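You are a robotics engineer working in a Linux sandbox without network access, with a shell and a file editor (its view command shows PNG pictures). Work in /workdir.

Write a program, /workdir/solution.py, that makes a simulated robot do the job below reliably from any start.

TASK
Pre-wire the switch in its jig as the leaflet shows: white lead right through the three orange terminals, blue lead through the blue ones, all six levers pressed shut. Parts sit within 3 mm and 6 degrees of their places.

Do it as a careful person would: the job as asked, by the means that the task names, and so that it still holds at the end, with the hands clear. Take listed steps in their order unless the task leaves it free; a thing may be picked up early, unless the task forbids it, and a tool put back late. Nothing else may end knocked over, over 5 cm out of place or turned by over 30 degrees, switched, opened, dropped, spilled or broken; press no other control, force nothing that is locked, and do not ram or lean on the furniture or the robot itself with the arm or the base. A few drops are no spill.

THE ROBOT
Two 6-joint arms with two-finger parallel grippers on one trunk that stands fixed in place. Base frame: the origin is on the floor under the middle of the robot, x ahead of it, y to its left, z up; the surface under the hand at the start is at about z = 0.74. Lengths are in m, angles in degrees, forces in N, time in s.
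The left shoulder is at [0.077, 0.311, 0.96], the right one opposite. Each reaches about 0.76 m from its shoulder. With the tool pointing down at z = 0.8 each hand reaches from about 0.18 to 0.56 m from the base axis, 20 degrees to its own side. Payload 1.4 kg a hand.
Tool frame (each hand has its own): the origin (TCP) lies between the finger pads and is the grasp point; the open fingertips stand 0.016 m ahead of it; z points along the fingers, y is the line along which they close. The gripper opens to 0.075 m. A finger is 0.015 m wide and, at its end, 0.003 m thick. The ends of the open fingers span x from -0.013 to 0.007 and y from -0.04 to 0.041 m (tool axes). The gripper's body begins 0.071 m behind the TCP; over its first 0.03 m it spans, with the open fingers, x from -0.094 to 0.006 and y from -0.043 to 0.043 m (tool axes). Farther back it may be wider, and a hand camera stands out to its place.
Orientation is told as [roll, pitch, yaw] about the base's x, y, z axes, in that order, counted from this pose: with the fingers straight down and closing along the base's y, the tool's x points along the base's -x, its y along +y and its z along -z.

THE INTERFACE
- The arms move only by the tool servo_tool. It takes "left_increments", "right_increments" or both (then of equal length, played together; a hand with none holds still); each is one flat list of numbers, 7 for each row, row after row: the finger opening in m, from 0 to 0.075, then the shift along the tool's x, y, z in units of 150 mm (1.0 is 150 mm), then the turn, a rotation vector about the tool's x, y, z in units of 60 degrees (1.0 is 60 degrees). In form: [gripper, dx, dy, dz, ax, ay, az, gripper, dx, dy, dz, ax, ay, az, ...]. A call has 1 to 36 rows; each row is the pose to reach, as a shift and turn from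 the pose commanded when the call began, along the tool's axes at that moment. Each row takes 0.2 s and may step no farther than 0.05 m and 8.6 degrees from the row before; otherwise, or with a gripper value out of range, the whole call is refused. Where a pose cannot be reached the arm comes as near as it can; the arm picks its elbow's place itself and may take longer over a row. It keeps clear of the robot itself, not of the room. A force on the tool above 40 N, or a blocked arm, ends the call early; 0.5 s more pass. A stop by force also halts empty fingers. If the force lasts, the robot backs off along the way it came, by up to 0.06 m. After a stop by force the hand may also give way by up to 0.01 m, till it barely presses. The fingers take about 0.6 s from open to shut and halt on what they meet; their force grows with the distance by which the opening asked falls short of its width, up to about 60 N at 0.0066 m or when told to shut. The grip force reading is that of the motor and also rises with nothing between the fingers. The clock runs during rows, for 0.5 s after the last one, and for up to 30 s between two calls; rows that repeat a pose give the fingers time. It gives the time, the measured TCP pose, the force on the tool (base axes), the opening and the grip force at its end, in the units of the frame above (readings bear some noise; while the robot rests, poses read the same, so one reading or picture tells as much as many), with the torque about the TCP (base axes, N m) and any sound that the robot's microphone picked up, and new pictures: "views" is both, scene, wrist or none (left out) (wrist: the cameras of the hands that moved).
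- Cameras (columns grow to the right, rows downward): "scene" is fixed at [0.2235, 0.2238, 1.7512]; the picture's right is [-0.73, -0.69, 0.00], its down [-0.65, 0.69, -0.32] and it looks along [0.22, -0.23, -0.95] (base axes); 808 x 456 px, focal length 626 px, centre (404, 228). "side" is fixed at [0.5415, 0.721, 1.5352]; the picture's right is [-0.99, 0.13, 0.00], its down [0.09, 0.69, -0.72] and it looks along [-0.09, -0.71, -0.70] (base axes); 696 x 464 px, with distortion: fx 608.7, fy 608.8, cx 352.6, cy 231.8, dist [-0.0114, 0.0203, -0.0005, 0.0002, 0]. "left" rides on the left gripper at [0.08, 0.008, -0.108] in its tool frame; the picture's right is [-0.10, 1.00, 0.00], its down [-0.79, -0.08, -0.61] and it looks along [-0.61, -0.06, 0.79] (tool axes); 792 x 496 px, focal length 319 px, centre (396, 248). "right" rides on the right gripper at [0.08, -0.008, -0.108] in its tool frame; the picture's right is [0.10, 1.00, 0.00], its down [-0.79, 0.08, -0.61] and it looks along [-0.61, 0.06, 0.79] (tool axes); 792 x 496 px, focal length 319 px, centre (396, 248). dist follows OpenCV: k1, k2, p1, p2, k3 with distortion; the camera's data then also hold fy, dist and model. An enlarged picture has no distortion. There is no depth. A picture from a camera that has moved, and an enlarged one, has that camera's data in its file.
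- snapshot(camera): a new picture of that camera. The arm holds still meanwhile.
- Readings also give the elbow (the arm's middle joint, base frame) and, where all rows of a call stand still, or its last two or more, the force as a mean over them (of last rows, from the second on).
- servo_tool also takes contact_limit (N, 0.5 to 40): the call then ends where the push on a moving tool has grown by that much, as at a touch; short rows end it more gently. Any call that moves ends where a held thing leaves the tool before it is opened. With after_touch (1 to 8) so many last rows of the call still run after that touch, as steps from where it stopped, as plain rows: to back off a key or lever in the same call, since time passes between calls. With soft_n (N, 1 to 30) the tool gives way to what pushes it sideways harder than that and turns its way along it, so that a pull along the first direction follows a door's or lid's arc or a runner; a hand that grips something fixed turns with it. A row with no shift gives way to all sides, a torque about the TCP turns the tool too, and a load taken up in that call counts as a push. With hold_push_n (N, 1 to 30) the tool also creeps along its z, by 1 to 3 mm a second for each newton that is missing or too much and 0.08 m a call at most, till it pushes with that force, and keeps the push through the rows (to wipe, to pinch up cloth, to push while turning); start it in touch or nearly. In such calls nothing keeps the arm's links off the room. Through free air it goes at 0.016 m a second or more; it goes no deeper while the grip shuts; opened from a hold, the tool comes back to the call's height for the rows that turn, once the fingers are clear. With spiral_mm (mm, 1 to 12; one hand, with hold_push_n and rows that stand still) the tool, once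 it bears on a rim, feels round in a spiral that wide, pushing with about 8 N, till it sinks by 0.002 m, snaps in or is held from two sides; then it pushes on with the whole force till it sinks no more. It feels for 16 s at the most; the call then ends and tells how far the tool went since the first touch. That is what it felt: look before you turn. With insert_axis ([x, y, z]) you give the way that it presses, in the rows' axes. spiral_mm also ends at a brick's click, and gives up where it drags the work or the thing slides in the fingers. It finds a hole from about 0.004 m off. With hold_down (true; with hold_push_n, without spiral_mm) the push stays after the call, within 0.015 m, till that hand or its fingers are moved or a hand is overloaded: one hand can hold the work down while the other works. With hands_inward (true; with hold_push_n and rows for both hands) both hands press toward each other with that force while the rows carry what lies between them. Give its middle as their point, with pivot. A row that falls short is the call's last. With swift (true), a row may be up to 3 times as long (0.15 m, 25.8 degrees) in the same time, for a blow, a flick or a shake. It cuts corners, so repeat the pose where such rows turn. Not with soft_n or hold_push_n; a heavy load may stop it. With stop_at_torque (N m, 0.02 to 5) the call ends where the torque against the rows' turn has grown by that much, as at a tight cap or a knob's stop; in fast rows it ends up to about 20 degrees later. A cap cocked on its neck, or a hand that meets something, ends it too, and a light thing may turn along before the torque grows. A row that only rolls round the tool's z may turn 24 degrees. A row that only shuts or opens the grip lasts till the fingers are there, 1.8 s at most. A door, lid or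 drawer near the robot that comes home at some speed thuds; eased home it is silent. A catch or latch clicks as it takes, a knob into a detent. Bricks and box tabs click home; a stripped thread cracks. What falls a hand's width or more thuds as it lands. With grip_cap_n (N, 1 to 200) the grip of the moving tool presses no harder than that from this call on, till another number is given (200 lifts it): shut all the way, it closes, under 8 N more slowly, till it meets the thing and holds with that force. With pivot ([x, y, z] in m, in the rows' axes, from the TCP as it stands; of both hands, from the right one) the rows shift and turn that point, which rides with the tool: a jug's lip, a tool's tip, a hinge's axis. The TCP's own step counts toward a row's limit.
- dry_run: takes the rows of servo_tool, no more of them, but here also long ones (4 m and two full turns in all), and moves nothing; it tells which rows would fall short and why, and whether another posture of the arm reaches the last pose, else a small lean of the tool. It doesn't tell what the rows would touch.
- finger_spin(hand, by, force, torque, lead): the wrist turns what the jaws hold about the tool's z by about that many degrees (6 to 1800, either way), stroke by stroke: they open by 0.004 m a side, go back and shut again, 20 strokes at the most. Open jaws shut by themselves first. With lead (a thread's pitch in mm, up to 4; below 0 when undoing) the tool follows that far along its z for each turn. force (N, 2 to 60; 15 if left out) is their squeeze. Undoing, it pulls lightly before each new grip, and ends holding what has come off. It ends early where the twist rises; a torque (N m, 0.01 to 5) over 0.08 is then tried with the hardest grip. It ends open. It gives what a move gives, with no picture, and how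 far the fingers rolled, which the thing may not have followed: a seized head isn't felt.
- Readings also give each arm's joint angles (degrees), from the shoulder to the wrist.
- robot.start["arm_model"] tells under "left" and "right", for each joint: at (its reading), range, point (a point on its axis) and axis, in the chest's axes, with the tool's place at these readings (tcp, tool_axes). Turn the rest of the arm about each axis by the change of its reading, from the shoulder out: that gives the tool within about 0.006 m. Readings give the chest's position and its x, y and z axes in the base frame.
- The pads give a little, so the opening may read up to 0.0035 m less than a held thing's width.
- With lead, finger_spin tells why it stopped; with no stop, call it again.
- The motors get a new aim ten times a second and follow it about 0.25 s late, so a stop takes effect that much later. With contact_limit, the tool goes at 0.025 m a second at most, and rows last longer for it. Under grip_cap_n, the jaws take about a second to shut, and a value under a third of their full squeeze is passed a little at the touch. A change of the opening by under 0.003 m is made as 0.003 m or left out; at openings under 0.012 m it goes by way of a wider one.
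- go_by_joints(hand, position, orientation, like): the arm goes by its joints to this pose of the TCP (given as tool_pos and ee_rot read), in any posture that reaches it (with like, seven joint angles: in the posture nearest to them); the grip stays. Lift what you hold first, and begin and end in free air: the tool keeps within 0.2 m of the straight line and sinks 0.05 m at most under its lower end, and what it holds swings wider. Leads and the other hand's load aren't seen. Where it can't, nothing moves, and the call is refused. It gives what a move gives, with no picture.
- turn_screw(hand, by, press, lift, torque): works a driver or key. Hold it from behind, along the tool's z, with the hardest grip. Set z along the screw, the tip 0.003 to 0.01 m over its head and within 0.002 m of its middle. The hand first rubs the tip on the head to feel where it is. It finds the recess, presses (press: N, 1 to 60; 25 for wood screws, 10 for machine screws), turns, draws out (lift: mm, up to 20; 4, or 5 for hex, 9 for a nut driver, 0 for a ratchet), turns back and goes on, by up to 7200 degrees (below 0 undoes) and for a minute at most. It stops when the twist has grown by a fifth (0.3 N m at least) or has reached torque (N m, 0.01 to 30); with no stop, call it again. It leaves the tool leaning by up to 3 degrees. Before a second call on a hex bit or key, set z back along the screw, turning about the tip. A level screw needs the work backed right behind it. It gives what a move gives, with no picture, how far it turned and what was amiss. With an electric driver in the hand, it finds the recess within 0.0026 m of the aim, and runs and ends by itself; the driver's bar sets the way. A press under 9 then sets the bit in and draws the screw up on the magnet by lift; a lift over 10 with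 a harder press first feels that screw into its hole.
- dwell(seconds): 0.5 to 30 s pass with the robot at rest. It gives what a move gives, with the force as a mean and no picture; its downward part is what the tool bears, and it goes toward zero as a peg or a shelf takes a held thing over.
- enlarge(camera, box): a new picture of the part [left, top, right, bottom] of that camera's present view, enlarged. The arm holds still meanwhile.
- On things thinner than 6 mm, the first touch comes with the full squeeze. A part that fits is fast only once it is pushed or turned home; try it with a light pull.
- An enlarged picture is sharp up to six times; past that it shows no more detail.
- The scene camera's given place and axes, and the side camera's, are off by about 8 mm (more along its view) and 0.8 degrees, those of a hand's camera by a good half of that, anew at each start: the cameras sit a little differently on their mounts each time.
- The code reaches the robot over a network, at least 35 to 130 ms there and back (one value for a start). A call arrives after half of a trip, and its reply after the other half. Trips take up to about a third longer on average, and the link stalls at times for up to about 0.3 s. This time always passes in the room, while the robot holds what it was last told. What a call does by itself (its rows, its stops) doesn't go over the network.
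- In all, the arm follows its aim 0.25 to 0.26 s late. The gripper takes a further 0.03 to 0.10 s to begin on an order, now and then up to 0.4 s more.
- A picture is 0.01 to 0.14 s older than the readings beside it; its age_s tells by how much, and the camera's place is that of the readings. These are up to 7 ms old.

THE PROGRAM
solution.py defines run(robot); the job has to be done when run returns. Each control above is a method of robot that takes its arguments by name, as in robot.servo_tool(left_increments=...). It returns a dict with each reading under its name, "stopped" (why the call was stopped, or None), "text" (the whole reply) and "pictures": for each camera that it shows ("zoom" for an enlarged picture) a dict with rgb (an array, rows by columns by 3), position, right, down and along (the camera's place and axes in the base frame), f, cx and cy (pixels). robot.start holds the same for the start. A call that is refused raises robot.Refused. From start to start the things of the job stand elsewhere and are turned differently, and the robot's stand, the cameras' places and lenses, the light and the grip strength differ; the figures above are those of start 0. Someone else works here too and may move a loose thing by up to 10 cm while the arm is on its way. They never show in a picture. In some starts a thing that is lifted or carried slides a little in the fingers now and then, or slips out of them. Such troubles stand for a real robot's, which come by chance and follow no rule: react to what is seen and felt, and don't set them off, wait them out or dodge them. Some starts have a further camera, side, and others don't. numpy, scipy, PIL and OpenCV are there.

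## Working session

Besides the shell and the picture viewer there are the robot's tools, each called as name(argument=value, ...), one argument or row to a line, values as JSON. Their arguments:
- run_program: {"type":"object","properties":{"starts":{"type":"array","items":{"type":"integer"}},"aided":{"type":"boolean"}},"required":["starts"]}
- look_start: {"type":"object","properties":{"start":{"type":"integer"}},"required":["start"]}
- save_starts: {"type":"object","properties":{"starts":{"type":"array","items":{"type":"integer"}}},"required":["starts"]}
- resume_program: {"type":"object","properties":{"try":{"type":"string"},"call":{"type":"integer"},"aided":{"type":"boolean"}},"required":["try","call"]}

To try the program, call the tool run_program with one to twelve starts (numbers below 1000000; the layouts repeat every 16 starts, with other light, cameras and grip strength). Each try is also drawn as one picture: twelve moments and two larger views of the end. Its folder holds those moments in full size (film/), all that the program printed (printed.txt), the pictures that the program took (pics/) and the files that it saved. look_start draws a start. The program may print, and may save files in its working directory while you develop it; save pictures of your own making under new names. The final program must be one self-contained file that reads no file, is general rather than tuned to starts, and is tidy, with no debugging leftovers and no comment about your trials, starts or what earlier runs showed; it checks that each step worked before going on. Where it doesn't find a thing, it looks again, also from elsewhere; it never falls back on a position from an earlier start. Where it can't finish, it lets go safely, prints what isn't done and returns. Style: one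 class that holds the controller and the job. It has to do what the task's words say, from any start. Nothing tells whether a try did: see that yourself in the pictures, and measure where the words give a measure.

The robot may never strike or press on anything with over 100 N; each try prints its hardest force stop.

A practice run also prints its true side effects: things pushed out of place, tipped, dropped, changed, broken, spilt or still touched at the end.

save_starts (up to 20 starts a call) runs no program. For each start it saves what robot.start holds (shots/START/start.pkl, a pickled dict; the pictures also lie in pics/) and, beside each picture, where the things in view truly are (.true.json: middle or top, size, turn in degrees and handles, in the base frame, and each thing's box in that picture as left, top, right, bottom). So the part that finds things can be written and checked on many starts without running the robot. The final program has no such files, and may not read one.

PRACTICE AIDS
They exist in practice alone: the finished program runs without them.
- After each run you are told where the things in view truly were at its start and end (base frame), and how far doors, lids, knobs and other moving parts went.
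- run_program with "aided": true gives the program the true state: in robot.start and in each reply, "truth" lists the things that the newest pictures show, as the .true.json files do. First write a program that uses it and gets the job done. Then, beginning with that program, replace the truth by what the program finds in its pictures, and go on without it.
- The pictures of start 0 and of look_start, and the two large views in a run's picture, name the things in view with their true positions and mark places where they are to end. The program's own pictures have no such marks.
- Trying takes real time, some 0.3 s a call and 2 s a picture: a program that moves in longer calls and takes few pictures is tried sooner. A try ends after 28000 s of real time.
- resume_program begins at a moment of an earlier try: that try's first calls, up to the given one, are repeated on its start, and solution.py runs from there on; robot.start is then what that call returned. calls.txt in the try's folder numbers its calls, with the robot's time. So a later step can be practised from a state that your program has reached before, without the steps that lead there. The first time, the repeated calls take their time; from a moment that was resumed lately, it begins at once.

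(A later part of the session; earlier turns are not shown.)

```bash
cd /workdir && cat src/a_geometry.py src/b_vision.py
```

```text
"""Pre-wires the triple switch: seats it in its jig, threads both leads and shuts the six levers.

Things are found by laying solid models over the pictures. One Kalman filter keeps their poses together with
the errors of the joint readings and of the cameras' mounts. Models are in mm, all else in m and radians.
A model's x points to the dotted end (a lead's: to its tail), its y to the orange side.
"""
from functools import lru_cache, partial
from itertools import product
from types import SimpleNamespace as Record

import cv2
import numpy as np
from numpy.linalg import inv, norm, solve
from scipy.ndimage import binary_closing, binary_dilation, binary_opening, distance_transform_edt, uniform_filter1d
from scipy.spatial import ConvexHull
from scipy.spatial.transform import Rotation

MM, DEG = 0.001, np.pi / 180

# The bench and the things on it.
BENCH_Z = 0.74
MIDDLE = np.array([0.46, 0, BENCH_Z])               # of the part of the bench that the hands reach
CLUTTER_HEIGHT, LEAFLET_LEAN = 0.09, 20 * DEG
LOOSE = ('switch', 'white', 'blue')
THINGS = ('jig', 'rack', *LOOSE)
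SIDES = {'white': 1, 'blue': -1}                    # each lead's side of the switch
BLOCKS = (-19.5, 0, 19.5)                           # the terminal blocks' places along the switch (mm)
LEVERS = [(side, x) for side in (1, -1) for x in BLOCKS]
LEVER_OPEN, LEVER_LENGTH, PIVOT_Y, PIVOT_Z = 60, 17.6, 4.9, 29      # degrees, and mm
SEAT, NOTCH = 18 * MM, 25 * MM                      # heights of the switch in the jig and of the leads in the rack
REST = {'switch': 0, 'white': 1.6 * MM, 'blue': 1.6 * MM}           # and their heights on the bare bench
BARE_END = np.array([-58, 0, 0]) * MM               # a lead's tip in its own frame
HOME, STROKE = (31, 11, 22.5), 54.4                 # mm in the switch: a threaded lead's middle, and its tip's depth
ENTERED, THROUGH = 7, 52                            # the tip's depths (mm) in the first terminal, and through the last
GIVE = 2.5                                          # mm less that will do once the levers are being shut

# The arms and hands.
HANDS = ('left', 'right')
OTHER = {'left': 'right', 'right': 'left'}
JOINTS = [0, 1, 3, 4, 5, 6]                         # the readings list one fixed joint more
ROW_UNITS = np.repeat([0.15, 60 * DEG], 3)
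WRIST, REACH = (-0.044, 0, -0.24), 0.56             # the wrist in the tool's frame, and how far the arm carries it
WIDE, SHUT = 0.075, -0.002                          # the fingers' true openings; the pads give where they meet
TIP = np.array([2, 0, 16]) * MM                     # middle of the fingertips in the tool's frame
PINCH = np.array([3, 0, 12]) * MM                   # the point between the pads that holds a lever
SIGHT = np.array([-0.4, 0, 0.917])                  # a hand camera's line of sight that passes clear of its fingers
STIFFNESS = np.array([80, 80, 80, 10, 10, 10])      # of the joints, N m a radian
PLAY = np.array([.53, 1.3, .8, .65, .67, .68]) * DEG    # first guess of how far friction holds each joint back
OFFSETS = np.array([.9, .9, .9, 3.5, 2, 2.5]) * DEG     # how far the joint readings may be off
DRIFT = 0.1 * DEG                                   # change of these errors over a radian of travel
RUN_UP = 1.2 * DEG                                  # a joint that has slid this far stops where it is told to
MARGINS = np.array([[8, -8], [8, -8], [33, -8], [7, -7], [8, -8], [7, -7]]) * DEG       # kept from the joints' limits
STRAIGHT = 30 * DEG                                 # the elbow is never stretched beyond this

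# How the job is done.
ROUNDS = 24                                         # steps and recoveries before it is given up
LOW_Z, SAFE_Z = BENCH_Z + 0.075, BENCH_Z + 0.135    # the TCP travels this high: with a load over bare bench, and else
JAWS = {'switch': (0.04, WIDE), 'white': (0.001, 0.016), 'blue': (0.001, 0.016)}    # openings: least in a hold, before
DETOUR = 5                                          # what setting a thing down for a new grasp costs in planning
CRAMPED = 20                                        # and what it costs if the fingers would touch something
AIMS = ((0, .3), (0, .8), (.7, .3), (-.7, .3), (0, -.3), (0, 1.3))      # mm beside and above a mouth's axis, in turn
VIEWPOINTS = ((70, 32), (60, 45), (100, 35))        # bearings against the switch and elevations for watching a lead
ASTRIDE = 0.017                                     # the opening at which the fingers fit between the levers
ON_BENCH = np.array([0, 0, -4])                     # N that keep the fingertips down as they shut on a flat-lying lead
HOLD_DOWN = 14 * np.array([0, -.46, -.89])          # N on an orange lever that keep the switch flat in its jig

# The pictures.
CELLS = {'jig': 2 * MM, 'rack': 2 * MM, 'switch': 2 * MM, 'white': MM, 'blue': MM}      # grain of the search
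FIT_NOISE = np.repeat([0.15 * MM, 0.12 * DEG], 3)
BENCH, WOOD, PALE, ORANGE, BLUE, COPPER, DARK = range(7)
# For each paint, mean and spread of log(r/g), log(b/g) and log(g), taken against the bench's colour.
PAINTS = np.array([[.01, -.01, -.15, .04, .055, .35], [.39, -.5, -.15, .07, .15, .4], [.11, .05, .2, .04, .05, .3],
                   [.72, -.55, -.4, .13, .22, .35], [-.57, .48, -.15, .22, .2, .35], [.46, -.2, -.03, .17, .12, .35],
                   [.12, .04, -.8, .055, .07, .25]])


# ---------------------------------------------------------------- poses and kinematics

def pose(shift=(0, 0, 0), turn=(0, 0, 0)):
    T = np.eye(4)
    T[:3, :3], T[:3, 3] = cv2.Rodrigues(np.array(turn, float))[0], shift
    return T


def yawed(angle):
    return pose(turn=(0, 0, angle))


def pitched(angle):
    return pose(turn=(0, angle, 0))


def framed(axes, origin):
    """The pose with these three axes, which need not be quite square."""
    return pose(origin, cv2.Rodrigues(np.array(axes, float).T.copy())[0].ravel())


def twist(T):
    return np.r_[T[:3, 3], cv2.Rodrigues(T[:3, :3].copy())[0].ravel()]


def carry(T, points):
    return np.asarray(points, float) @ T[:3, :3].T + T[:3, 3]


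def adjoint(T):
    R = T[:3, :3]
    return np.block([[R, np.cross(T[:3, 3], R.T).T], [np.zeros((3, 3)), R]])


def heading(T):
    return np.arctan2(T[1, 0], T[0, 0])


def apart(A, B):
    """Distance and angle between two poses."""
    d = twist(inv(A) @ B)
    return norm(d[:3]), norm(d[3:])


def raised(T, height):
    return pose((0, 0, height)) @ T


DOWN = pitched(np.pi)                   # the tool's axes when it points down at yaw 0


def forward(arm, q):
    """The tool's pose at the joint angles q, with a point on and the direction of each joint's axis."""
    T, points, axes = arm.stand.T, [], []
    for point, axis, angle in zip(arm.points, arm.axes, q - arm.zero):
        points.append(carry(T, point))
        axes.append(T[:3, :3] @ axis)
        step = pose(turn=axis * angle)
        step[:3, 3] = point - step[:3, :3] @ point
        T = T @ step
    return T @ arm.tool, np.array(points), np.array(axes)


def jacobian(points, axes, at):
    return np.c_[np.cross(axes, at - points), axes].T


def inverse(arm, goal, q):
    """The joint angles near q that bring the tool to goal, or None."""
    for _ in range(30):
        T, points, axes = forward(arm, q)
        miss = np.r_[goal[:3, 3] - T[:3, 3], twist(goal @ inv(T))[3:]]
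        if np.abs(miss).max() < 2e-5:
            return (q + np.pi) % (2 * np.pi) - np.pi
        J = jacobian(points, axes, T[:3, 3])
        step = solve(J.T @ J + 1e-5 * np.eye(6), J.T @ miss)
        q = q + step / max(1, np.abs(step).max() / 0.5)
    return None


def posture(arm, goal):
    """The joint angles for goal, if the arm gets there well within its limits; else None."""
    wrist = carry(inv(arm.stand.T) @ goal, WRIST) - arm.points[0]
    if norm(wrist) > REACH:
        return None
    swing = np.arctan2(wrist[1], wrist[0]) - np.arctan2(*(arm.points[3] - arm.points[0])[1::-1])
    q = np.array([arm.zero[0] + swing * arm.axes[0, 2], .6, 1.4, 1, np.pi / 2, 0])
    T, _, axes = forward(arm, q)
    q[5] = np.arctan2(np.cross(T[:3, 1], goal[:3, 1]) @ axes[5], T[:3, 1] @ goal[:3, 1])
    q = inverse(arm, goal, q)
    return q if q is not None and (q > arm.limits[:, 0]).all() and (q < arm.limits[:, 1]).all() else None


# ---------------------------------------------------------------- solid models

def box(xs, ys, zs):
    return np.array(list(product(xs, ys, zs)), float)


def peg(x, y, radius, zs, sides=16):
    angles = np.arange(sides) * 2 * np.pi / sides
    return np.array([(x + radius * np.cos(a), y + radius * np.sin(a), z) for a in angles for z in zs])


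def model(solids, gap=1.5):
    """Faces of the (corners, paint) convex solids, and points along their edges."""
    planes, edge = [], []
    for corners, paint in solids:
        faces = ConvexHull(corners).equations
        faces = faces[np.unique(faces.round(4), axis=0, return_index=True)[1]]
        planes.append(faces * [1, 1, 1, MM])
        on = np.abs(corners @ faces[:, :3].T + faces[:, 3]) < 1e-3
        for i, j in zip(*np.nonzero(np.triu(on.astype(int) @ on.T >= 2, 1))):
            span, normals = corners[j] - corners[i], faces[on[i] & on[j]][:2, :3]
            count, along = int(np.ceil(norm(span) / gap)), span / norm(span)
            edge += [((corners[i] + span * (k + .5) / count) * MM, along, normals, paint) for k in range(count)]
    points, tangents, normals, edge_paints = map(np.array, zip(*edge))
    return Record(planes=planes, corners=[corners * MM for corners, _ in solids], paints=[p for _, p in solids],
                  points=points, tangents=tangents, normals=normals, edge_paints=edge_paints)


def encloses(shape, points):
    return any((points @ faces[:, :3].T + faces[:, 3] < 0).all(1).any() for faces in shape.planes)


def collides(shape, T, others):
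    return any(encloses(shape, carry(inv(T) @ P, other.points)) or encloses(other, carry(inv(P) @ T, shape.points))
               for other, P in others)


def on_lever(side, x, degrees, points):
    """Points given across, along and above a lever, in the switch's frame."""
    return carry(pose((x, PIVOT_Y, PIVOT_Z), (degrees * DEG, 0, 0)), points) * [1, side, 1]


def lever_solid(side, x, degrees):
    return on_lever(side, x, degrees, box((-5.3, 5.3), (-2, LEVER_LENGTH), (-1.1, 1.3))), ORANGE if side > 0 else BLUE


@lru_cache(None)
def switch_model(angles):
    plate = np.vstack([box((-50, 50), (-16, 16), (4.2, 9.2)), box((-38, 38), (-29, 29), (4.2, 9.2))])
    blocks = [(box((x - 8, x + 8), (-21, 21), (9.2, 27.5)), PALE) for x in BLOCKS]
    return model([(plate, PALE)] + blocks + [lever_solid(*lever, a) for lever, a in zip(LEVERS, angles)])


@lru_cache(None)
def hand_model(opening):
    """The fingers at this opening (mm) and the gripper's body; only the fingers' ends are true to shape."""
    cuts = [box(xs, ys, [z]) for z, xs, ys in (
        (16, (5.2, -1.9), (0, 1.5)), (15, (7, -4.6), (0, 2.7)), (-2, (7, -19.9), (0, 5.7)),
        (-12, (7, -28.8), (.8, 7.5)), (-28, (7, -43.2), (1.5, 14)), (-59, (7, -94), (1.5, 22)))]
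    pieces = [np.vstack(cuts[a:b]) + [0, opening / 2, 0] for a, b in ((0, 3), (2, 4), (3, 5), (4, 6))]
    body = [box((-94, 7), (-56, 56), (-71, -100)), box((-90, 2), (-45, 45), (-100, -250))]
    hand = model([(V, DARK) for V in [V * [1, side, 1] for V in pieces for side in (1, -1)] + body], 1)
    keep = hand.points[:, 2] > -20 * MM
    for field in ('points', 'tangents', 'normals', 'edge_paints'):
        setattr(hand, field, getattr(hand, field)[keep])
    return hand


def jig_model():
    solids = [(box((-79.6, 79.6), (-51.6, 51.6), (0, 18)), WOOD)]
    solids += [(peg(70, 11 * side, 5.6, (18, 18.2)), paint) for side, paint in ((1, PALE), (-1, BLUE))]
    solids += [(box((52 * end, 61.1 * end), (-13, 13), (18, 30.6)), WOOD) for end in (1, -1)]
    for end, side in product((1, -1), (1, -1)):
        solids += [(peg(70 * end, 42.15 * side, 3.1, (18, 20)), PALE),
                   (box((20 * end, 37 * end), (32.7 * side, 39 * side), (18, 30.6)), WOOD)]
    return model(solids)


def rack_model():
    solids = [(box((-61.6, 61.6), (-41.5, 41.5), (0, 6)), WOOD)] + [(peg(x, 0, 2.8, (6, 8.2)), PALE) for x in (-12, 12)]
    walls = [((-22, 22), (-16, 16)), ((22, 42), (28, 42)), ((-42, -22), (-42, -28))]
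    for xs, (foot, top) in product(((-40, -32), (46, 54)), walls):
        solids.append((np.vstack([box(xs, foot, (6, 23)), box(xs, top, [29])]), WOOD))
    return model(solids)


def lead_model(paint):
    return model([(peg(0, 0, 1.6, (-4, 58), 12)[:, [2, 0, 1]], paint),
                  (peg(0, 0, .95, (-58, -4), 8)[:, [2, 0, 1]], COPPER)], 1)


# Balls (x, y, z, radius) in the tool's frame that enclose the hand above its fingertips, and its camera.
HAND_BALLS = np.array([[-20, 0, -25, 22], [-45, 0, -50, 25], [-72, 28, -85, 28], [-72, -28, -85, 28],
                       [-15, 28, -85, 28], [-15, -28, -85, 28], [-44, 0, -140, 50], [-44, 0, -210, 60],
                       [40, 0, -120, 20], [88, 0, -118, 28]]) * MM


def arm_balls(arm, q):
    T, points, _ = forward(arm, q)
    links = np.vstack([np.linspace(points[1], points[2], 5), np.linspace(points[2], points[3], 6), points[4]])
    return np.vstack([links, carry(T, HAND_BALLS[:, :3])]), np.r_[np.full(len(links), 0.045), HAND_BALLS[:, 3]]


def gap_between(these, those):
    return (norm(these[0][:, None] - those[0], axis=2) - these[1][:, None] - those[1]).min()


# ---------------------------------------------------------------- pictures

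def bench_colour(rgb, usual=(112, 130, 118)):
    """The colour of the green bench in this picture, if enough of it shows."""
    some = cv2.blur(rgb, (3, 3))[::3, ::3].reshape(-1, 3) + 4.
    red, blue = np.log(some[:, 0] / some[:, 1]), np.log(some[:, 2] / some[:, 1])
    green = (red + blue < -.14) & (-.45 < red) & (red < -.02) & (-.35 < blue) & (blue < .12) & (some[:, 1] > 50)
    return np.median(some[green], 0) if green.mean() > 0.03 else np.array(usual, float)


def project(view, points):
    local = carry(inv(view.T), points)
    return local[..., :2] / np.maximum(local[..., 2:], 0.01) * view.f + view.centre


def within(view, pixels, margin=0):
    return ((pixels > margin) & (pixels < np.array(view.rgb.shape[1::-1]) - 1 - margin)).all(-1)


def paint_odds(view, rgb):
    """For each colour in rgb, the probability of each paint."""
    logs = np.log((rgb + 4) / view.bench)
    traits = np.stack([logs[..., 0] - logs[..., 1], logs[..., 2] - logs[..., 1], logs[..., 1]], -1)
    miss = (traits[..., None, :] - PAINTS[:, :3]) / PAINTS[:, 3:]
    odds = (1 + (miss ** 2).sum(-1) / 6) ** -4.5 / PAINTS[:, 3:].prod(1)
    return odds / odds.sum(-1, keepdims=True)


def sample(view, pixels):
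    return cv2.remap(view.rgb, pixels.astype(np.float32), None, cv2.INTER_LINEAR, borderMode=cv2.BORDER_REPLICATE)


def cast(things, eye, points):
    """Where (1 is at the point) and on what paint the rays from eye through the points first meet a thing."""
    nearest, paints = np.full(len(points), np.inf), np.full(len(points), BENCH)
    for shape, T in things:
        origin, rays = carry(inv(T), eye), (points - eye) @ T[:3, :3]
        for faces, paint in zip(shape.planes, shape.paints):
            rate = faces[:, :3] @ rays.T
            at = -(faces[:, :3] @ origin + faces[:, 3])[:, None] / np.where(rate == 0, 1e-12, rate)
            enter, leave = np.where(rate < 0, at, -np.inf).max(0), np.where(rate >= 0, at, np.inf).min(0)
            hit = (enter < leave) & (enter > 0) & (enter < nearest)
            nearest[hit], paints[hit] = enter[hit], paint
    return nearest, paints


def outline(view, shape, T, others):
    """The edge points of the shape that this view should show between two paints."""
    eye, points = view.T[:3, 3], carry(T, shape.points)
    rays, pixels, normals = points - eye, project(view, points), shape.normals @ T[:3, :3].T
    rim = np.einsum('nkj,nj->nk', normals, rays).prod(1) < 0
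    index = np.nonzero(rim & within(view, pixels, 3))[0]
    points, rays = points[index], rays[index]
    out = np.cross(rays, shape.tangents[index] @ T[:3, :3].T)
    out *= (np.sign((out * normals[index].sum(1)).sum(1)) / norm(out, axis=1))[:, None]
    things, depth = [(shape, T), *others], norm(rays, axis=1)
    at_inner, inner = cast(things, eye, points - out * 0.01 * MM)
    at_outer, outer = cast(things, eye, points + out * 0.3 * MM)
    keep = (inner == shape.edge_paints[index]) & (inner != outer)
    keep &= (at_inner > 1 - 1.5 * MM / depth) & (at_outer > 1 - 3 * MM / depth)
    across = out[keep] @ view.T[:3, :2]
    return Record(points=shape.points[index[keep]], pixels=pixels[index[keep]], inner=inner[keep], outer=outer[keep],
                  across=across / norm(across, axis=1, keepdims=True))


def match(view, edge, reach):
    """How far across the outline (pixels) the picture shows each of its edges, and how surely (0 to 1)."""
    steps, rows = np.arange(-reach - 4, reach + 5), np.arange(len(edge.pixels))
    grid = edge.pixels[:, None] + steps[:, None] * edge.across[:, None]
    rgb = sum(sample(view, grid + k * edge.across[:, None, ::-1] * [1.2, -1.2]) for k in (-1, 0, 1)) / 3
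    odds = uniform_filter1d(paint_odds(view, rgb), 3, axis=1)
    inner, outer = odds[rows, :, edge.inner], odds[rows, :, edge.outer]
    outer = outer + (1 - inner - outer) * np.where(edge.outer == BENCH, .4, .1)[:, None]
    likely = np.sqrt((inner[:, 1:-7] + .003) * (outer[:, 7:-1] + .003))
    slope = norm(rgb[:, 2:] - rgb[:, :-2], axis=2)
    best = (likely * np.sqrt(slope[:, 3:-3]) * np.exp(-.5 * (steps[4:-4] / reach) ** 2)).argmax(1)
    peak = best + 2 + np.argmax([slope[rows, best + k] for k in (2, 3, 4)], 0)
    before, top, after = (slope[rows, peak + k] for k in (-1, 0, 1))
    nudge = np.clip((before - after) / (2 * np.minimum(before - 2 * top + after, -1e-3)), -.7, .7)
    return steps[peak + 1] + nudge, np.clip(likely[rows, best] * 2 - .3, 0, 1) * np.clip(top / 20, 0, 1)


def fit(view, shape, T, others, spread, start=None):
    """Lays the shape over the picture. T is the expected pose and spread its covariance; start is a better guess."""
    expected, hold = T, inv(spread)
    scale = view.f / norm(T[:3, 3] - view.T[:3, 3])
    doubt = np.sqrt(np.diag(spread)[:3].max()) + 0.04 * np.sqrt(np.diag(spread)[4:].max())
    reach = np.clip(2.5 * doubt, 3 * MM, 8 * MM) * scale
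    if start is not None:
        T, reach = start, 4 * MM * scale
    for reach in [int(r) for r in reach / 2. ** np.arange(5) if r > 4] + [3, 3]:
        edge = outline(view, shape, T, others)
        if len(edge.pixels) < 12:
            return Record(T=expected, share=0, count=0, outlined=False)
        offset, sure = match(view, edge, reach)
        seen = edge.pixels + offset[:, None] * edge.across
        for width in np.maximum(reach / np.array([1, 2, 3, 4]), 1):
            M = inv(view.T) @ T
            local = carry(M, edge.points)
            miss = ((seen - project(view, carry(T, edge.points))) * edge.across).sum(1)
            pull = np.c_[edge.across, -(edge.across * local[:, :2]).sum(1) / local[:, 2]] * view.f / local[:, 2:]
            J = np.c_[pull @ M[:3, :3], np.cross(edge.points, pull @ M[:3, :3])]
            weight = sure / (1 + (miss / width) ** 2) ** 2 / (2 * width) ** 2
            info = J.T @ (J * weight[:, None])
            step = solve(info + hold, J.T @ (weight * miss) - hold @ twist(inv(expected) @ T))
            T = T @ pose(step[:3], step[3:])
    good = (sure > .3) & (np.abs(miss) < max(1.5, 0.35 * MM * scale))
    return Record(T=T, info=info, share=good.mean(), count=good.sum(), outlined=True)


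def marked(view, shape, T, others):
    """How well (0 to 1) the shape's blue parts, or else its main ones, show their paint: it tells look-alikes apart."""
    paint = BLUE if BLUE in shape.paints else shape.paints[0]
    points = carry(T, np.vstack([.3 * V + .7 * V.mean(0) for V, p in zip(shape.corners, shape.paints) if p == paint]))
    pixels = project(view, points)
    shown = within(view, pixels) & (cast([(shape, T), *others], view.T[:3, 3], points)[1] == paint)
    return paint_odds(view, sample(view, pixels[None]))[0, shown, paint].sum() / max(shown.sum(), 8)


def guess(view, shape, T, others, spread):
    """Of many poses drawn round T with this covariance, the one whose outline shows best."""
    edge, random = outline(view, shape, T, others), np.random.default_rng(0)
    some, scale = slice(None, None, len(edge.points) // 100 + 1), MM * view.f / norm(T[:3, 3] - view.T[:3, 3])
    odds = cv2.GaussianBlur(paint_odds(view, view.rgb[::2, ::2]).astype(np.float32), (0, 0), max(scale / 3, .5))
    draws = np.zeros((1, 6))
    for shrink in (1, .4, .2, .1):
        draws = np.resize(draws[:30], (3000, 6)) + random.multivariate_normal(np.zeros(6), spread, 3000) * shrink
        turns = Rotation.from_rotvec(draws[:, 3:]).as_matrix()
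        points = edge.points[some] @ turns.transpose(0, 2, 1) + draws[:, None, :3]
        pixels = project(view, carry(T, points)) + np.multiply.outer([-1, 2.5], edge.across[some] * scale)[:, None]
        column, row = np.moveaxis(np.clip(pixels / 2 + .5, 0, np.array(odds.shape[1::-1]) - 1).astype(int), -1, 0)
        inside, outside = odds[row, column, edge.inner[some]]
        draws = draws[np.argsort((outside - inside).sum(1) + .3 * (draws @ inv(spread) * draws).sum(1))]
    return T @ pose(*draws[0].reshape(2, 3))


def lengthwise(view, shape, T, others, free):
    """The slide or, if it lies free, the turn end for end after which a lead shows its colours clearly better."""
    eye, xs = view.T[:3, 3], np.arange(-130, 130.1, .5) * MM
    points = carry(T, box(xs, [0], [0]))
    aside = np.cross(points - eye, T[:3, 0])
    aside *= 3.5 * MM / norm(aside, axis=1, keepdims=True)
    pixels = project(view, np.array([points, points - aside, points + aside]))
    odds = paint_odds(view, sample(view, pixels))
    shown = within(view, pixels).all(0) & (odds[0, :, DARK] < 0.5)
    shown &= cast(others, eye, points)[0] > 1 - 2 * MM / norm(points - eye, axis=1)
    bare = (odds[0] * odds[1:]).sum(-1).max(0)
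    shifts, ways = np.array(list(product(xs[np.abs(xs) < 0.07], (1, -1) if free else [1]))).T
    along, score = (xs - shifts[:, None]) * ways[:, None], 10 * ways - np.abs(shifts) / 0.004
    for corners, paint in zip(shape.corners, shape.paints):
        covered = (along > corners[:, 0].min()) & (along < corners[:, 0].max())
        score += covered @ (np.log((odds[0, :, paint] + .1) / (bare + .1)) * shown)
    best = score.argmax()
    if score[best] < score[(ways > 0) & (np.abs(shifts) < 1.1 * MM)].max() + 12:
        return None
    return pose((shifts[best], 0, 0)) @ yawed(np.pi * (ways[best] < 0))


def overhead(view, middle, cells, cell):
    """The picture spread on a level grid round middle: the grid's points and the odds of each paint there."""
    x, y = np.meshgrid(*(np.arange(-n, n + 1) * cell for n in cells))
    grid = np.dstack([x, y, 0 * x]) + middle
    pixels = project(view, grid)
    odds = np.where(within(view, pixels)[..., None], paint_odds(view, sample(view, pixels)), 1 / len(PAINTS))
    return grid, odds.astype(np.float32)


def search(view, shape, T, reach, turns, cell=2 * MM, count=3):
    """The poses, slid by up to reach and turned about the vertical from T, where the shape's paints fit best."""
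    eye, origin = view.T[:3, 3], T[:3, 3]
    level = np.mean([carry(T, V)[:, 2].max() for V in shape.corners])
    half = int(norm(np.vstack(shape.corners), axis=1).max() / cell * 1.25) + 6
    cells = np.ceil(np.broadcast_to(reach, 2) / cell).astype(int)
    odds = cv2.GaussianBlur(overhead(view, np.r_[origin[:2], level], cells + half, cell)[1], (0, 0), .7)
    poses, scores = [pose(origin) @ yawed(a) @ pose(-origin) @ T for a in turns], []
    for Q in poses:
        drawn = np.zeros((2 * half + 1,) * 2, np.uint8)
        for V, paint in sorted(zip([carry(Q, V) for V in shape.corners], shape.paints), key=lambda s: s[0][:, 2].max()):
            flat = eye[:2] + (V[:, :2] - eye[:2]) * (level - eye[2]) / (V[:, 2:] - eye[2])
            hull = cv2.convexHull((((flat - origin[:2]) / cell + half) * 16).astype(np.int32))
            cv2.fillConvexPoly(drawn, hull, paint, cv2.LINE_8, 4)
        ring = (cv2.dilate(drawn, np.ones((9, 9))) > 0) & (cv2.dilate(drawn, np.ones((3, 3))) == 0)
        layers = [(odds[..., paint].copy(), drawn == paint) for paint in np.unique(drawn)[1:]]
        weights = [np.sqrt(mask.sum()) for _, mask in layers]
        layers.append((1 - odds[..., shape.paints[0]], ring))
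        means = [cv2.matchTemplate(layer, np.float32(mask / mask.sum()), cv2.TM_CCORR) for layer, mask in layers]
        scores.append(np.average(np.log(np.clip(means, 0, 1) + .02), 0, [*weights, sum(weights)]))
    best, turn, found = np.max(scores, 0), np.argmax(scores, 0), []
    for _ in range(count):
        row, column = np.unravel_index(best.argmax(), best.shape)
        found.append(pose(np.r_[(np.array([column, row]) - cells) * cell, 0]) @ poses[turn[row, column]])
        cv2.circle(best, (int(column), int(row)), int(0.02 / cell), -9, -1)
    return found
```

```bash
cd /workdir && cat src/c_control.py
```

```text
# ---------------------------------------------------------------- the robot and its job

def sigmas(*values):
    """Standard deviations of a pose from three in mm and three in degrees."""
    return np.array(values, float) * np.repeat([MM, DEG], 3)


def read_pose(reading, hand):
    roll, pitch, yaw = np.array(reading[hand + '_ee_rot']) * DEG
    return pose(reading[hand + '_tool_pos']) @ yawed(yaw) @ pitched(pitch) @ pose(turn=(roll, 0, 0)) @ DOWN


def camera_pose(picture):
    return framed([picture['right'], picture['down'], picture['along']], picture['position'])


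def fingertips(point, yaw=0, lean=0):
    """The tool's pose with its tips at point (mm); it leans toward its camera's side."""
    return pose(np.array(point) * MM) @ yawed(yaw * DEG) @ pitched(-lean * DEG) @ DOWN @ pose(-TIP)


def backed(T, distance):
    return T @ pose((0, 0, -distance))


class Mishap(Exception):
    """A step did not go as it should."""


class Wiring:
    def __init__(self, robot):
        self.robot, self.reading = robot, robot.start
        self.frames, self.covariance, self.known = {}, np.zeros((0, 0)), set()
        self.arms = {hand: self.make_arm(hand) for hand in HANDS}
        self.lenses = {}
        self.shapes = {'jig': jig_model(), 'rack': rack_model(), 'white': lead_model(PALE), 'blue': lead_model(BLUE)}
        self.levers = dict.fromkeys(LEVERS, LEVER_OPEN)
        self.clutter, self.surveyed = None, False
        self.missed = {name: [] for name in LOOSE}
        for camera in (*HANDS, 'scene'):
            picture = robot.start['pictures'][camera]
            T, parent, doubt = camera_pose(picture), None, sigmas(8, 8, 12, .8, .8, .8)
            if camera in HANDS:
                T, parent, doubt = inv(read_pose(robot.start, camera)) @ T, camera, sigmas(4, 4, 4, .35, .35, .35)
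            self.enter(camera + ' camera', parent, T, doubt)
            self.lenses[camera] = Record(f=picture['f'], centre=np.array([picture['cx'], picture['cy']]),
                                         size=np.array(picture['rgb'].shape[1::-1]), bench=bench_colour(picture['rgb']))

    def make_arm(self, hand):
        start = self.robot.start
        self.enter(hand + ' stand', None, np.eye(4), sigmas(14, 10, 6, .45, .65, .3))
        self.enter(hand, hand + ' stand', None, OFFSETS)
        chain, chest = start['arm_model'][hand], framed(start['chest axes'], start['chest position'])
        axes = np.array(chain['axis'])[JOINTS] @ chest[:3, :3].T
        ranges = np.array(chain['range'])[JOINTS] * DEG
        arm = Record(points=carry(chest, chain['point'])[JOINTS], axes=axes / norm(axes, axis=1, keepdims=True),
                     zero=np.array(chain['at'])[JOINTS] * DEG, tool=chest @ framed(chain['tool_axes'], chain['tcp']),
                     limits=ranges + MARGINS, stops=ranges + [2 * DEG, -2 * DEG], offset=np.zeros(6),
                     stand=self.frames[hand + ' stand'], command=read_pose(start, hand), anchored=False, grip=WIDE,
                     lag=np.c_[np.zeros(6), PLAY], lag_doubt=np.tile(np.eye(2) * (0.3 * DEG) ** 2, (6, 1, 1)))
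        arm.q, arm.opening = inverse(arm, arm.command, arm.zero), start[hand + '_gripper_width']
        return arm

    # ------------------------------------------------------------ what is where

    def enter(self, name, parent, T, doubt):
        """Starts afresh on the pose of name, given in its parent's frame."""
        if name not in self.frames:
            self.frames[name] = Record(slot=slice(len(self.covariance), len(self.covariance) + 6))
            self.covariance = np.pad(self.covariance, (0, 6))
        frame = self.frames[name]
        frame.parent, frame.T = parent, T
        self.covariance[frame.slot] = self.covariance[:, frame.slot] = 0
        self.loosen(name, doubt)

    def loosen(self, name, doubt):
        slot = self.frames[name].slot
        self.covariance[slot, slot] += np.diag(doubt ** 2)

    def attach(self, name, parent, doubt):
        """From now on name rides with parent."""
        frame, T = self.frames[name], self.where(name)
        change = np.eye(len(self.covariance))
        change[frame.slot] = adjoint(inv(T)) @ (self.sway(name) - self.sway(parent))
        self.covariance = change @ self.covariance @ change.T
        frame.parent, frame.T = parent, inv(self.where(parent)) @ T
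        self.loosen(name, doubt)

    def displace(self, name, step):
        """Name turns out to lie this step from where it was thought to be."""
        frame, change = self.frames[name], np.eye(len(self.covariance))
        change[frame.slot, frame.slot] = adjoint(inv(step))
        frame.T, self.covariance = frame.T @ step, change @ self.covariance @ change.T
        self.loosen(name, sigmas(2, 0, 0, 0, 1, 1))

    def where(self, name):
        if name is None:
            return np.eye(4)
        if name in HANDS:
            return forward(self.arms[name], self.joints(name))[0]
        return self.where(self.frames[name].parent) @ self.frames[name].T

    def joints(self, hand):
        return self.arms[hand].q + self.arms[hand].offset

    def sway(self, name):
        """How the errors that the filter keeps move name, as twists in the base frame."""
        if name is None:
            return np.zeros((6, len(self.covariance)))
        frame = self.frames[name]
        J = self.sway(frame.parent)
        if name in HANDS:
            J[:, frame.slot] = jacobian(*forward(self.arms[name], self.joints(name))[1:], np.zeros(3))
        else:
            J[:, frame.slot] = adjoint(self.where(name))
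        return J

    def shape(self, name):
        if name in HANDS:
            return hand_model(round(self.arms[name].opening / MM, 1))
        return switch_model(tuple(self.levers.values())) if name == 'switch' else self.shapes[name]

    def things(self, but=None):
        return [(self.shape(n), self.where(n)) for n in THINGS if n in self.known and n != but]

    def others(self, name):
        return self.things(name) + [(self.shape(hand), self.where(hand)) for hand in HANDS if hand != name]

    def load(self, hand):
        return next((name for name in LOOSE if name in self.known and self.frames[name].parent == hand), None)

    def slack(self, name):
        """The covariance of what may have happened to name unnoticed: a slide between the pads, or a shift."""
        frame = self.frames[name]
        if frame.parent in HANDS:
            spread = adjoint(inv(frame.T)) * sigmas(4, .2, 4, .3, 8, .3)
            return spread @ spread.T
        if frame.parent == 'switch':
            return np.diag(sigmas(5, .3, .3, 0, .5, .5) ** 2)
        if name in LOOSE:
            return np.diag(sigmas(4, 4, 3, 6 * (name == 'switch'), 6, 6) ** 2)
        return np.diag(sigmas(3, 3, 3, 1, 1, 1) ** 2)

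    # ------------------------------------------------------------ looking

    def picture(self, camera, about=None, margin=0.015):
        """A new view: the whole, or enlarged round the points about."""
        lens = self.lenses[camera]
        if about is None:
            picture = self.robot.snapshot(camera=camera)['pictures'][camera]
        else:
            plain = Record(T=self.where(camera + ' camera'), f=lens.f, centre=lens.centre)
            pixels = project(plain, about)
            room = np.ptp(pixels, axis=0) + 2 * margin * lens.f / norm(np.mean(about, 0) - plain.T[:3, 3])
            half = lens.size * np.clip((room / lens.size).max(), 1 / 5, 1) / 2
            middle = np.clip((pixels.min(0) + pixels.max(0)) / 2, half, lens.size - half)
            corners = np.r_[middle - half, middle + half].round().astype(int).tolist()
            picture = self.robot.enlarge(camera=camera, box=corners)['pictures']['zoom']
        lens.bench = bench_colour(picture['rgb'], lens.bench)
        return Record(camera=camera + ' camera', T=self.where(camera + ' camera'), bench=lens.bench, f=picture['f'],
                      centre=np.array([picture['cx'], picture['cy']]) - .5,
                      rgb=cv2.GaussianBlur(picture['rgb'].astype(np.float32), (0, 0), .8))

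    def look(self, camera, *names, margin=0.015):
        return self.picture(camera, np.vstack([carry(self.where(n), self.shape(n).points[::5]) for n in names]), margin)

    def doubt(self, camera, name):
        """How the filter's errors show in a camera's fit of name, and the covariance of that fit's error."""
        H = adjoint(inv(self.where(name))) @ (self.sway(name) - self.sway(camera))
        lone_lead = name in SIDES and self.frames[name].parent != 'switch'
        sight = np.r_[self.seen_from(name, camera)[:3, 3], 0, 0, 0] * (0.04 if lone_lead else 0.006)
        return H, H @ self.covariance @ H.T + np.diag(FIT_NOISE ** 2) + np.outer(sight, sight)

    def best_fit(self, view, name, starts):
        """Fits name where it is expected and, if that goes poorly, where it may have got to."""
        view.T, T, shape, others = self.where(view.camera), self.where(name), self.shape(name), self.others(name)
        spread = self.doubt(view.camera, name)[1]
        found = max((fit(view, shape, T, others, spread, start) for start in starts), key=lambda f: f.share)
        if found.share < 0.7 and found.outlined:
            spread = spread + self.slack(name)
            wider = fit(view, shape, T, others, spread, guess(view, shape, T, others, spread))
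            return wider if wider.share > max(found.share + 0.15, 0.5) else found
        return found

    def update(self, view, name, starts, least):
        """Fits name in the view and, if at least that share of its outline is there, updates the filter."""
        found = self.best_fit(view, name, starts)
        if found.share < least or found.count < 20:
            return False
        miss, slot = twist(inv(self.where(name)) @ found.T), self.frames[name].slot
        if name in LOOSE and miss @ solve(self.doubt(view.camera, name)[1], miss) > 12:
            self.covariance[slot, slot] += self.slack(name)
        seen, total = inv(view.T) @ found.T, np.zeros(len(self.covariance))
        for _ in range(3):
            H, spread = self.doubt(view.camera, name)
            gain = self.covariance @ H.T @ inv(spread)
            errors = gain @ (twist(self.seen_from(name, view.camera) @ seen) + H @ total) - total
            total += errors
            for key, frame in self.frames.items():
                if key in HANDS:
                    self.arms[key].offset += errors[frame.slot]
                else:
                    frame.T = frame.T @ pose(*errors[frame.slot].reshape(2, 3))
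        self.covariance -= gain @ (spread - inv(inv(spread) + found.info)) @ gain.T
        view.T = self.where(view.camera)
        return True

    def measure(self, view, name, starts=(None,), least=0.35):
        """Tells whether the view shows name, and learns from it. A lead's colours tell where along it its ends are."""
        if not self.update(view, name, starts, least):
            return False
        free = self.frames[name].parent not in ('switch', *HANDS)
        step = lengthwise(view, self.shape(name), self.where(name), self.others(name), free) if name in SIDES else None
        if step is None:
            return True
        self.displace(name, step)
        return self.update(view, name, (None,), least)

    def spot(self, view, name, reach=0.04, turn=12):
        """Like measure, for a level thing that may be as far as reach and turn (degrees) from where it is expected."""
        view.T = self.where(view.camera)
        turns = np.arange(-turn, turn + 1, 4) * DEG
        starts = search(view, self.shape(name), self.where(name), reach, turns, CELLS[name], 2)
        return self.measure(view, name, starts, 0.5)

    def seen_from(self, frame, name):
        return inv(self.where(frame)) @ self.where(name)

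    # ------------------------------------------------------------ moving

    def note(self, reply):
        """Takes in the readings of a reply."""
        for hand, arm in self.arms.items():
            coarse = np.array(reply[hand + '_joint angles'])[JOINTS] * DEG
            q = inverse(arm, arm.stand.T @ read_pose(reply, hand), coarse)
            q = coarse if q is None else q
            way = np.abs(q - arm.q).sum()
            if way > 0.1 * DEG:
                self.loosen(hand, np.full(6, DRIFT * np.sqrt(way + 0.3)))
            arm.q, arm.opening = q, reply[hand + '_gripper_width'] or SHUT
        self.reading = reply

    def command(self, hand, aims):
        """Sends the poses of these motor angles as rows."""
        arm, rows = self.arms[hand], []
        last = arm.command
        for aim in np.clip(aims, *arm.stops.T):
            step = twist(inv(arm.stand.T @ last) @ forward(arm, aim)[0])
            parts = int(max(norm(step[:3]) / 0.045, norm(step[3:]) / (8 * DEG))) + 1
            rows += [last @ pose(step[:3] * k / parts, step[3:] * k / parts) for k in range(1, parts + 1)]
            last = rows[-1]
        while rows:
            turns = [apart(arm.command, T)[1] for T in rows[:36]]
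            count = next((k for k, turn in enumerate(turns) if turn > 150 * DEG), len(turns))
            batch, rows = rows[:count], rows[count:]
            numbers = [np.r_[arm.grip, twist(inv(arm.command) @ T) / ROW_UNITS] for T in batch]
            reply = self.robot.servo_tool(**{hand + '_increments': np.ravel(numbers).tolist()})
            self.note(reply)
            arm.command = batch[-1]
            if reply['stopped'] or 'out of reach' in reply['text']:
                arm.command, arm.anchored = read_pose(reply, hand), False
                raise Mishap(reply['stopped'] or f'the {hand} hand fell short')

    def anchor(self, hand):
        """Sends the hand to where it stands, so that the pose from which rows count is known exactly."""
        arm, reading = self.arms[hand], self.reading
        arm.anchored = True
        self.note(self.robot.go_by_joints(hand=hand, position=reading[hand + '_tool_pos'],
                                          orientation=reading[hand + '_ee_rot'], like=reading[hand + '_joint angles']))
        arm.command = read_pose(reading, hand)

    def follow(self, hand, path, free=True):
        """Leads the joints along the path, each motor ahead of its joint by what friction holds it back."""
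        arm = self.arms[hand]
        began, path = self.joints(hand), np.array(path)
        ways = np.clip(np.diff(path, axis=0, prepend=[began]) / (0.05 * DEG), -1, 1)
        aims = path - arm.offset + arm.lag[:, 0]
        ahead = aims + ways * arm.lag[:, 1]
        self.command(hand, [*ahead, ahead[-1], ahead[-1], aims[-1]])
        slid = (np.vstack([began, path])[-8:] - path[-1]) * -ways[-1]
        for k in np.nonzero(free & (slid.max(0) > 0.7 * RUN_UP))[0]:
            H, doubt = np.array([1, ways[-1, k]]), arm.lag_doubt[k] + np.eye(2) * (0.1 * DEG) ** 2
            gain = doubt @ H / (H @ doubt @ H + (0.12 * DEG) ** 2)
            arm.lag[k] = np.clip(arm.lag[k] + gain * (path[-1, k] - self.joints(hand)[k]), (-2 * DEG, 0), 2.5 * DEG)
            arm.lag_doubt[k] = doubt - np.outer(gain, H @ doubt)

    def line(self, hand, goals, pace=0.012, q=None):
        """Joint angles along straight lines from q (or from here) through the goals, pace apart."""
        arm, q, path = self.arms[hand], self.joints(hand) if q is None else q, []
        T = forward(arm, q)[0]
        for goal in goals:
            step = twist(inv(T) @ goal)
            parts = int(max(norm(step[:3]), norm(step[3:]) * 0.2) / pace) + 1
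            for k in range(1, parts + 1):
                nearer = inverse(arm, T @ pose(step[:3] * k / parts, step[3:] * k / parts), q)
                q = q if nearer is None or nearer[2] < STRAIGHT else nearer
                path.append(q)
            T = goal
        return path

    def move(self, hand, goal, pace=0.012, free=True):
        self.follow(hand, self.line(hand, [goal], pace), free)

    def stroke(self, hand, start, goal):
        """Goes to start and runs from there to goal. Joints with little to do get a run-up of their own."""
        back = self.line(hand, [start])
        end = self.line(hand, [goal], q=back[-1])[-1]
        way = end - back[-1]
        extra = np.sign(way) * np.minimum(np.abs(way) - RUN_UP, 0)
        back = back + np.outer(np.linspace(0, 1, len(back) + 1)[1:], extra)
        self.follow(hand, back, False)
        self.follow(hand, np.linspace(back[-1], end, 7)[1:])

    def settle(self, hand, start, goal, frame, within):
        """Repeats a stroke through free air until the fingertips are within so many mm along the frame's axes."""
        for attempt in range(5):
            miss = (carry(self.where(hand), TIP) - carry(goal, TIP)) @ self.where(frame)[:3, :3]
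            if norm(miss / MM / within) < 1 + 0.1 * attempt:
                return
            self.stroke(hand, start, goal)

    def push(self, hand, path, forces):
        """Leads the joints along the path with the motors so far beyond it that the fingertips bear on with forces."""
        arm, aims, last = self.arms[hand], [], path[0]
        for q, force in zip(path, forces):
            T, points, axes = forward(arm, q)
            give = force @ jacobian(points, axes, carry(T, TIP))[:3] / STIFFNESS
            ways = np.clip((q - last) / (0.05 * DEG) + np.clip(give / (0.5 * DEG), -1, 1), -1, 1)
            aims.append(q - arm.offset + arm.lag[:, 0] + ways * arm.lag[:, 1] + give)
            last = q
        self.command(hand, aims)

    def path_over(self, hand, goal, height):
        """Joint angles that lead to goal by way of this height."""
        arm, here = self.arms[hand], self.where(hand)
        rise = height - here[2, 3]
        path = self.line(hand, [raised(here, rise)], 0.02) if rise > 0 else [self.joints(hand)]
        end = posture(arm, goal)
        if end is None:
            raise Mishap(f'the {hand} hand cannot reach where it has to go')
        above = posture(arm, raised(goal, height - goal[2, 3])) if goal[2, 3] < height else None
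        for q in (end,) if above is None else (above, end):
            distance, angle = apart(forward(arm, path[-1])[0], forward(arm, q)[0])
            path += list(np.linspace(path[-1], q, int(max(distance / 0.025, angle / (6 * DEG))) + 2)[1:])
        return path

    def travel(self, hand, goal):
        """Goes to goal over everything on the bench; a load is kept low where the way is free."""
        name, path = self.load(hand), self.path_over(hand, goal, LOW_Z)
        if name is None or not all(self.passes(name, forward(self.arms[hand], q)[0]) for q in path):
            path = self.path_over(hand, goal, SAFE_Z)
        self.follow(hand, path, False)

    def fingers(self, hand, opening, cap=200):
        arm = self.arms[hand]
        rows = [opening, 0, 0, 0, 0, 0, 0] * (2 + int(abs(opening - arm.opening) / 0.02))
        arm.grip = opening
        self.note(self.robot.servo_tool(**{hand + '_increments': rows}, grip_cap_n=cap))
        return arm.opening

    def grip(self, hand):
        """Shuts the fingers, slowly up to the touch so that nothing is jolted, and returns their opening."""
        self.fingers(hand, 0, 2)
        return self.fingers(hand, 0)

    def park(self, hand):
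        rest = fingertips((240, 450, 930) if hand == 'left' else (265, -300, 930))
        if apart(self.where(hand), rest)[0] > 0.04:
            self.travel(hand, rest)
        if not self.arms[hand].anchored:
            self.anchor(hand)

    # ------------------------------------------------------------ planning

    def clutter_at(self, points):
        """The distances from these points to any clutter and to the foot of clutter that may be tall."""
        if self.clutter is None:
            return np.ones((2, len(points)))
        cells = ((points[:, :2] - self.clutter.origin) / self.clutter.cell).round().astype(int)
        index = tuple(np.clip(cells[:, ::-1], 0, np.array(self.clutter.low.shape) - 1).T)
        return self.clutter.low[index], self.clutter.tall[index]

    def clearance(self, T):
        """The least gap between a hand at T and the bench, the clutter on it or the wall beyond the rack."""
        centres = carry(T, HAND_BALLS[:, :3])
        height, (low, tall) = centres[:, 2] - BENCH_Z, self.clutter_at(centres)
        gaps = [height + 0.01, np.hypot(low, np.maximum(height - CLUTTER_HEIGHT, 0)),
                tall * np.cos(LEAFLET_LEAN) + height * np.sin(LEAFLET_LEAN)]
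        if 'rack' in self.known:
            gaps.append(centres[:, 1] - min(self.where('rack')[1, 3] - 0.22, -0.41))
        return (gaps - HAND_BALLS[:, 3]).min()

    def passes(self, name, T):
        """Whether a hand at T and the thing in it keep clear of all else."""
        shape, P = self.shape(name), raised(T @ self.frames[name].T, -0.008)
        return (self.clearance(T) > 0.01 and self.clutter_at(carry(P, shape.points))[0].min() > 0.015
                and not collides(shape, P, self.things(name)))

    def strain(self, hand, T):
        """How awkward this pose is for the hand: infinite out of reach, large near obstacles or stretched."""
        q = posture(self.arms[hand], T)
        if q is None:
            return np.inf
        return (max(0, 0.025 - self.clearance(T)) / 0.01) ** 2 + (max(0, 60 * DEG - q[2]) / (20 * DEG)) ** 2

    def hidden(self, hand, q, eye):
        """The share of its lead's front that the hand hides from eye at the joint angles q."""
        T = forward(self.arms[hand], q)[0]
        front = carry(T @ self.frames[self.load(hand)].T, np.linspace(BARE_END, -BARE_END / 4, 20))
        return np.mean(cast([(self.shape(hand), T)], eye, front)[0] < 1)

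    def face(self, hand, target, bearing, elevation, distance, sweep=()):
        """Points the hand's camera at target from as near this bearing and elevation (degrees) as it can.

        It keeps away from the other arm. If that will feed a lead along the sweep, it keeps the lead in sight.
        """
        options, other, eye = [], OTHER[hand], self.frames[hand + ' camera'].T[:3, 3]
        for turn, rise, more in product((0, 15, -15, 30, -30, 50, -50), (0, 10, -10, 20), np.arange(5) * 0.04):
            slant = yawed((bearing + turn) * DEG) @ pitched((elevation + rise) * DEG - np.arcsin(SIGHT[2])) @ DOWN
            T = pose(target) @ slant @ pose(-eye - SIGHT * (distance + more))
            options.append((abs(turn) / 20 + abs(rise) / 10 + more / 0.08, T))
        best, avoid = (np.inf, None), [arm_balls(self.arms[other], q) for q in (self.joints(other), *sweep)]
        for cost, T in sorted(options, key=lambda option: option[0]):
            q = posture(self.arms[hand], T) if cost < best[0] and T[2, 3] > BENCH_Z + 0.085 else None
            if q is not None and min(gap_between(arm_balls(self.arms[hand], q), balls) for balls in avoid) > 0.055:
                cost += 6 * max((self.hidden(other, q, carry(T, eye)) for q in sweep), default=0)
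                best = min(best, (cost + self.strain(hand, T), T), key=lambda option: option[0])
        if best[0] < 10:
            self.travel(hand, best[1])
        return best[0] < 10

    def bearing(self, hand, target):
        """The direction (degrees) from the hand's shoulder to target."""
        return np.arctan2(*(target - self.arms[hand].points[0])[1::-1]) / DEG
```

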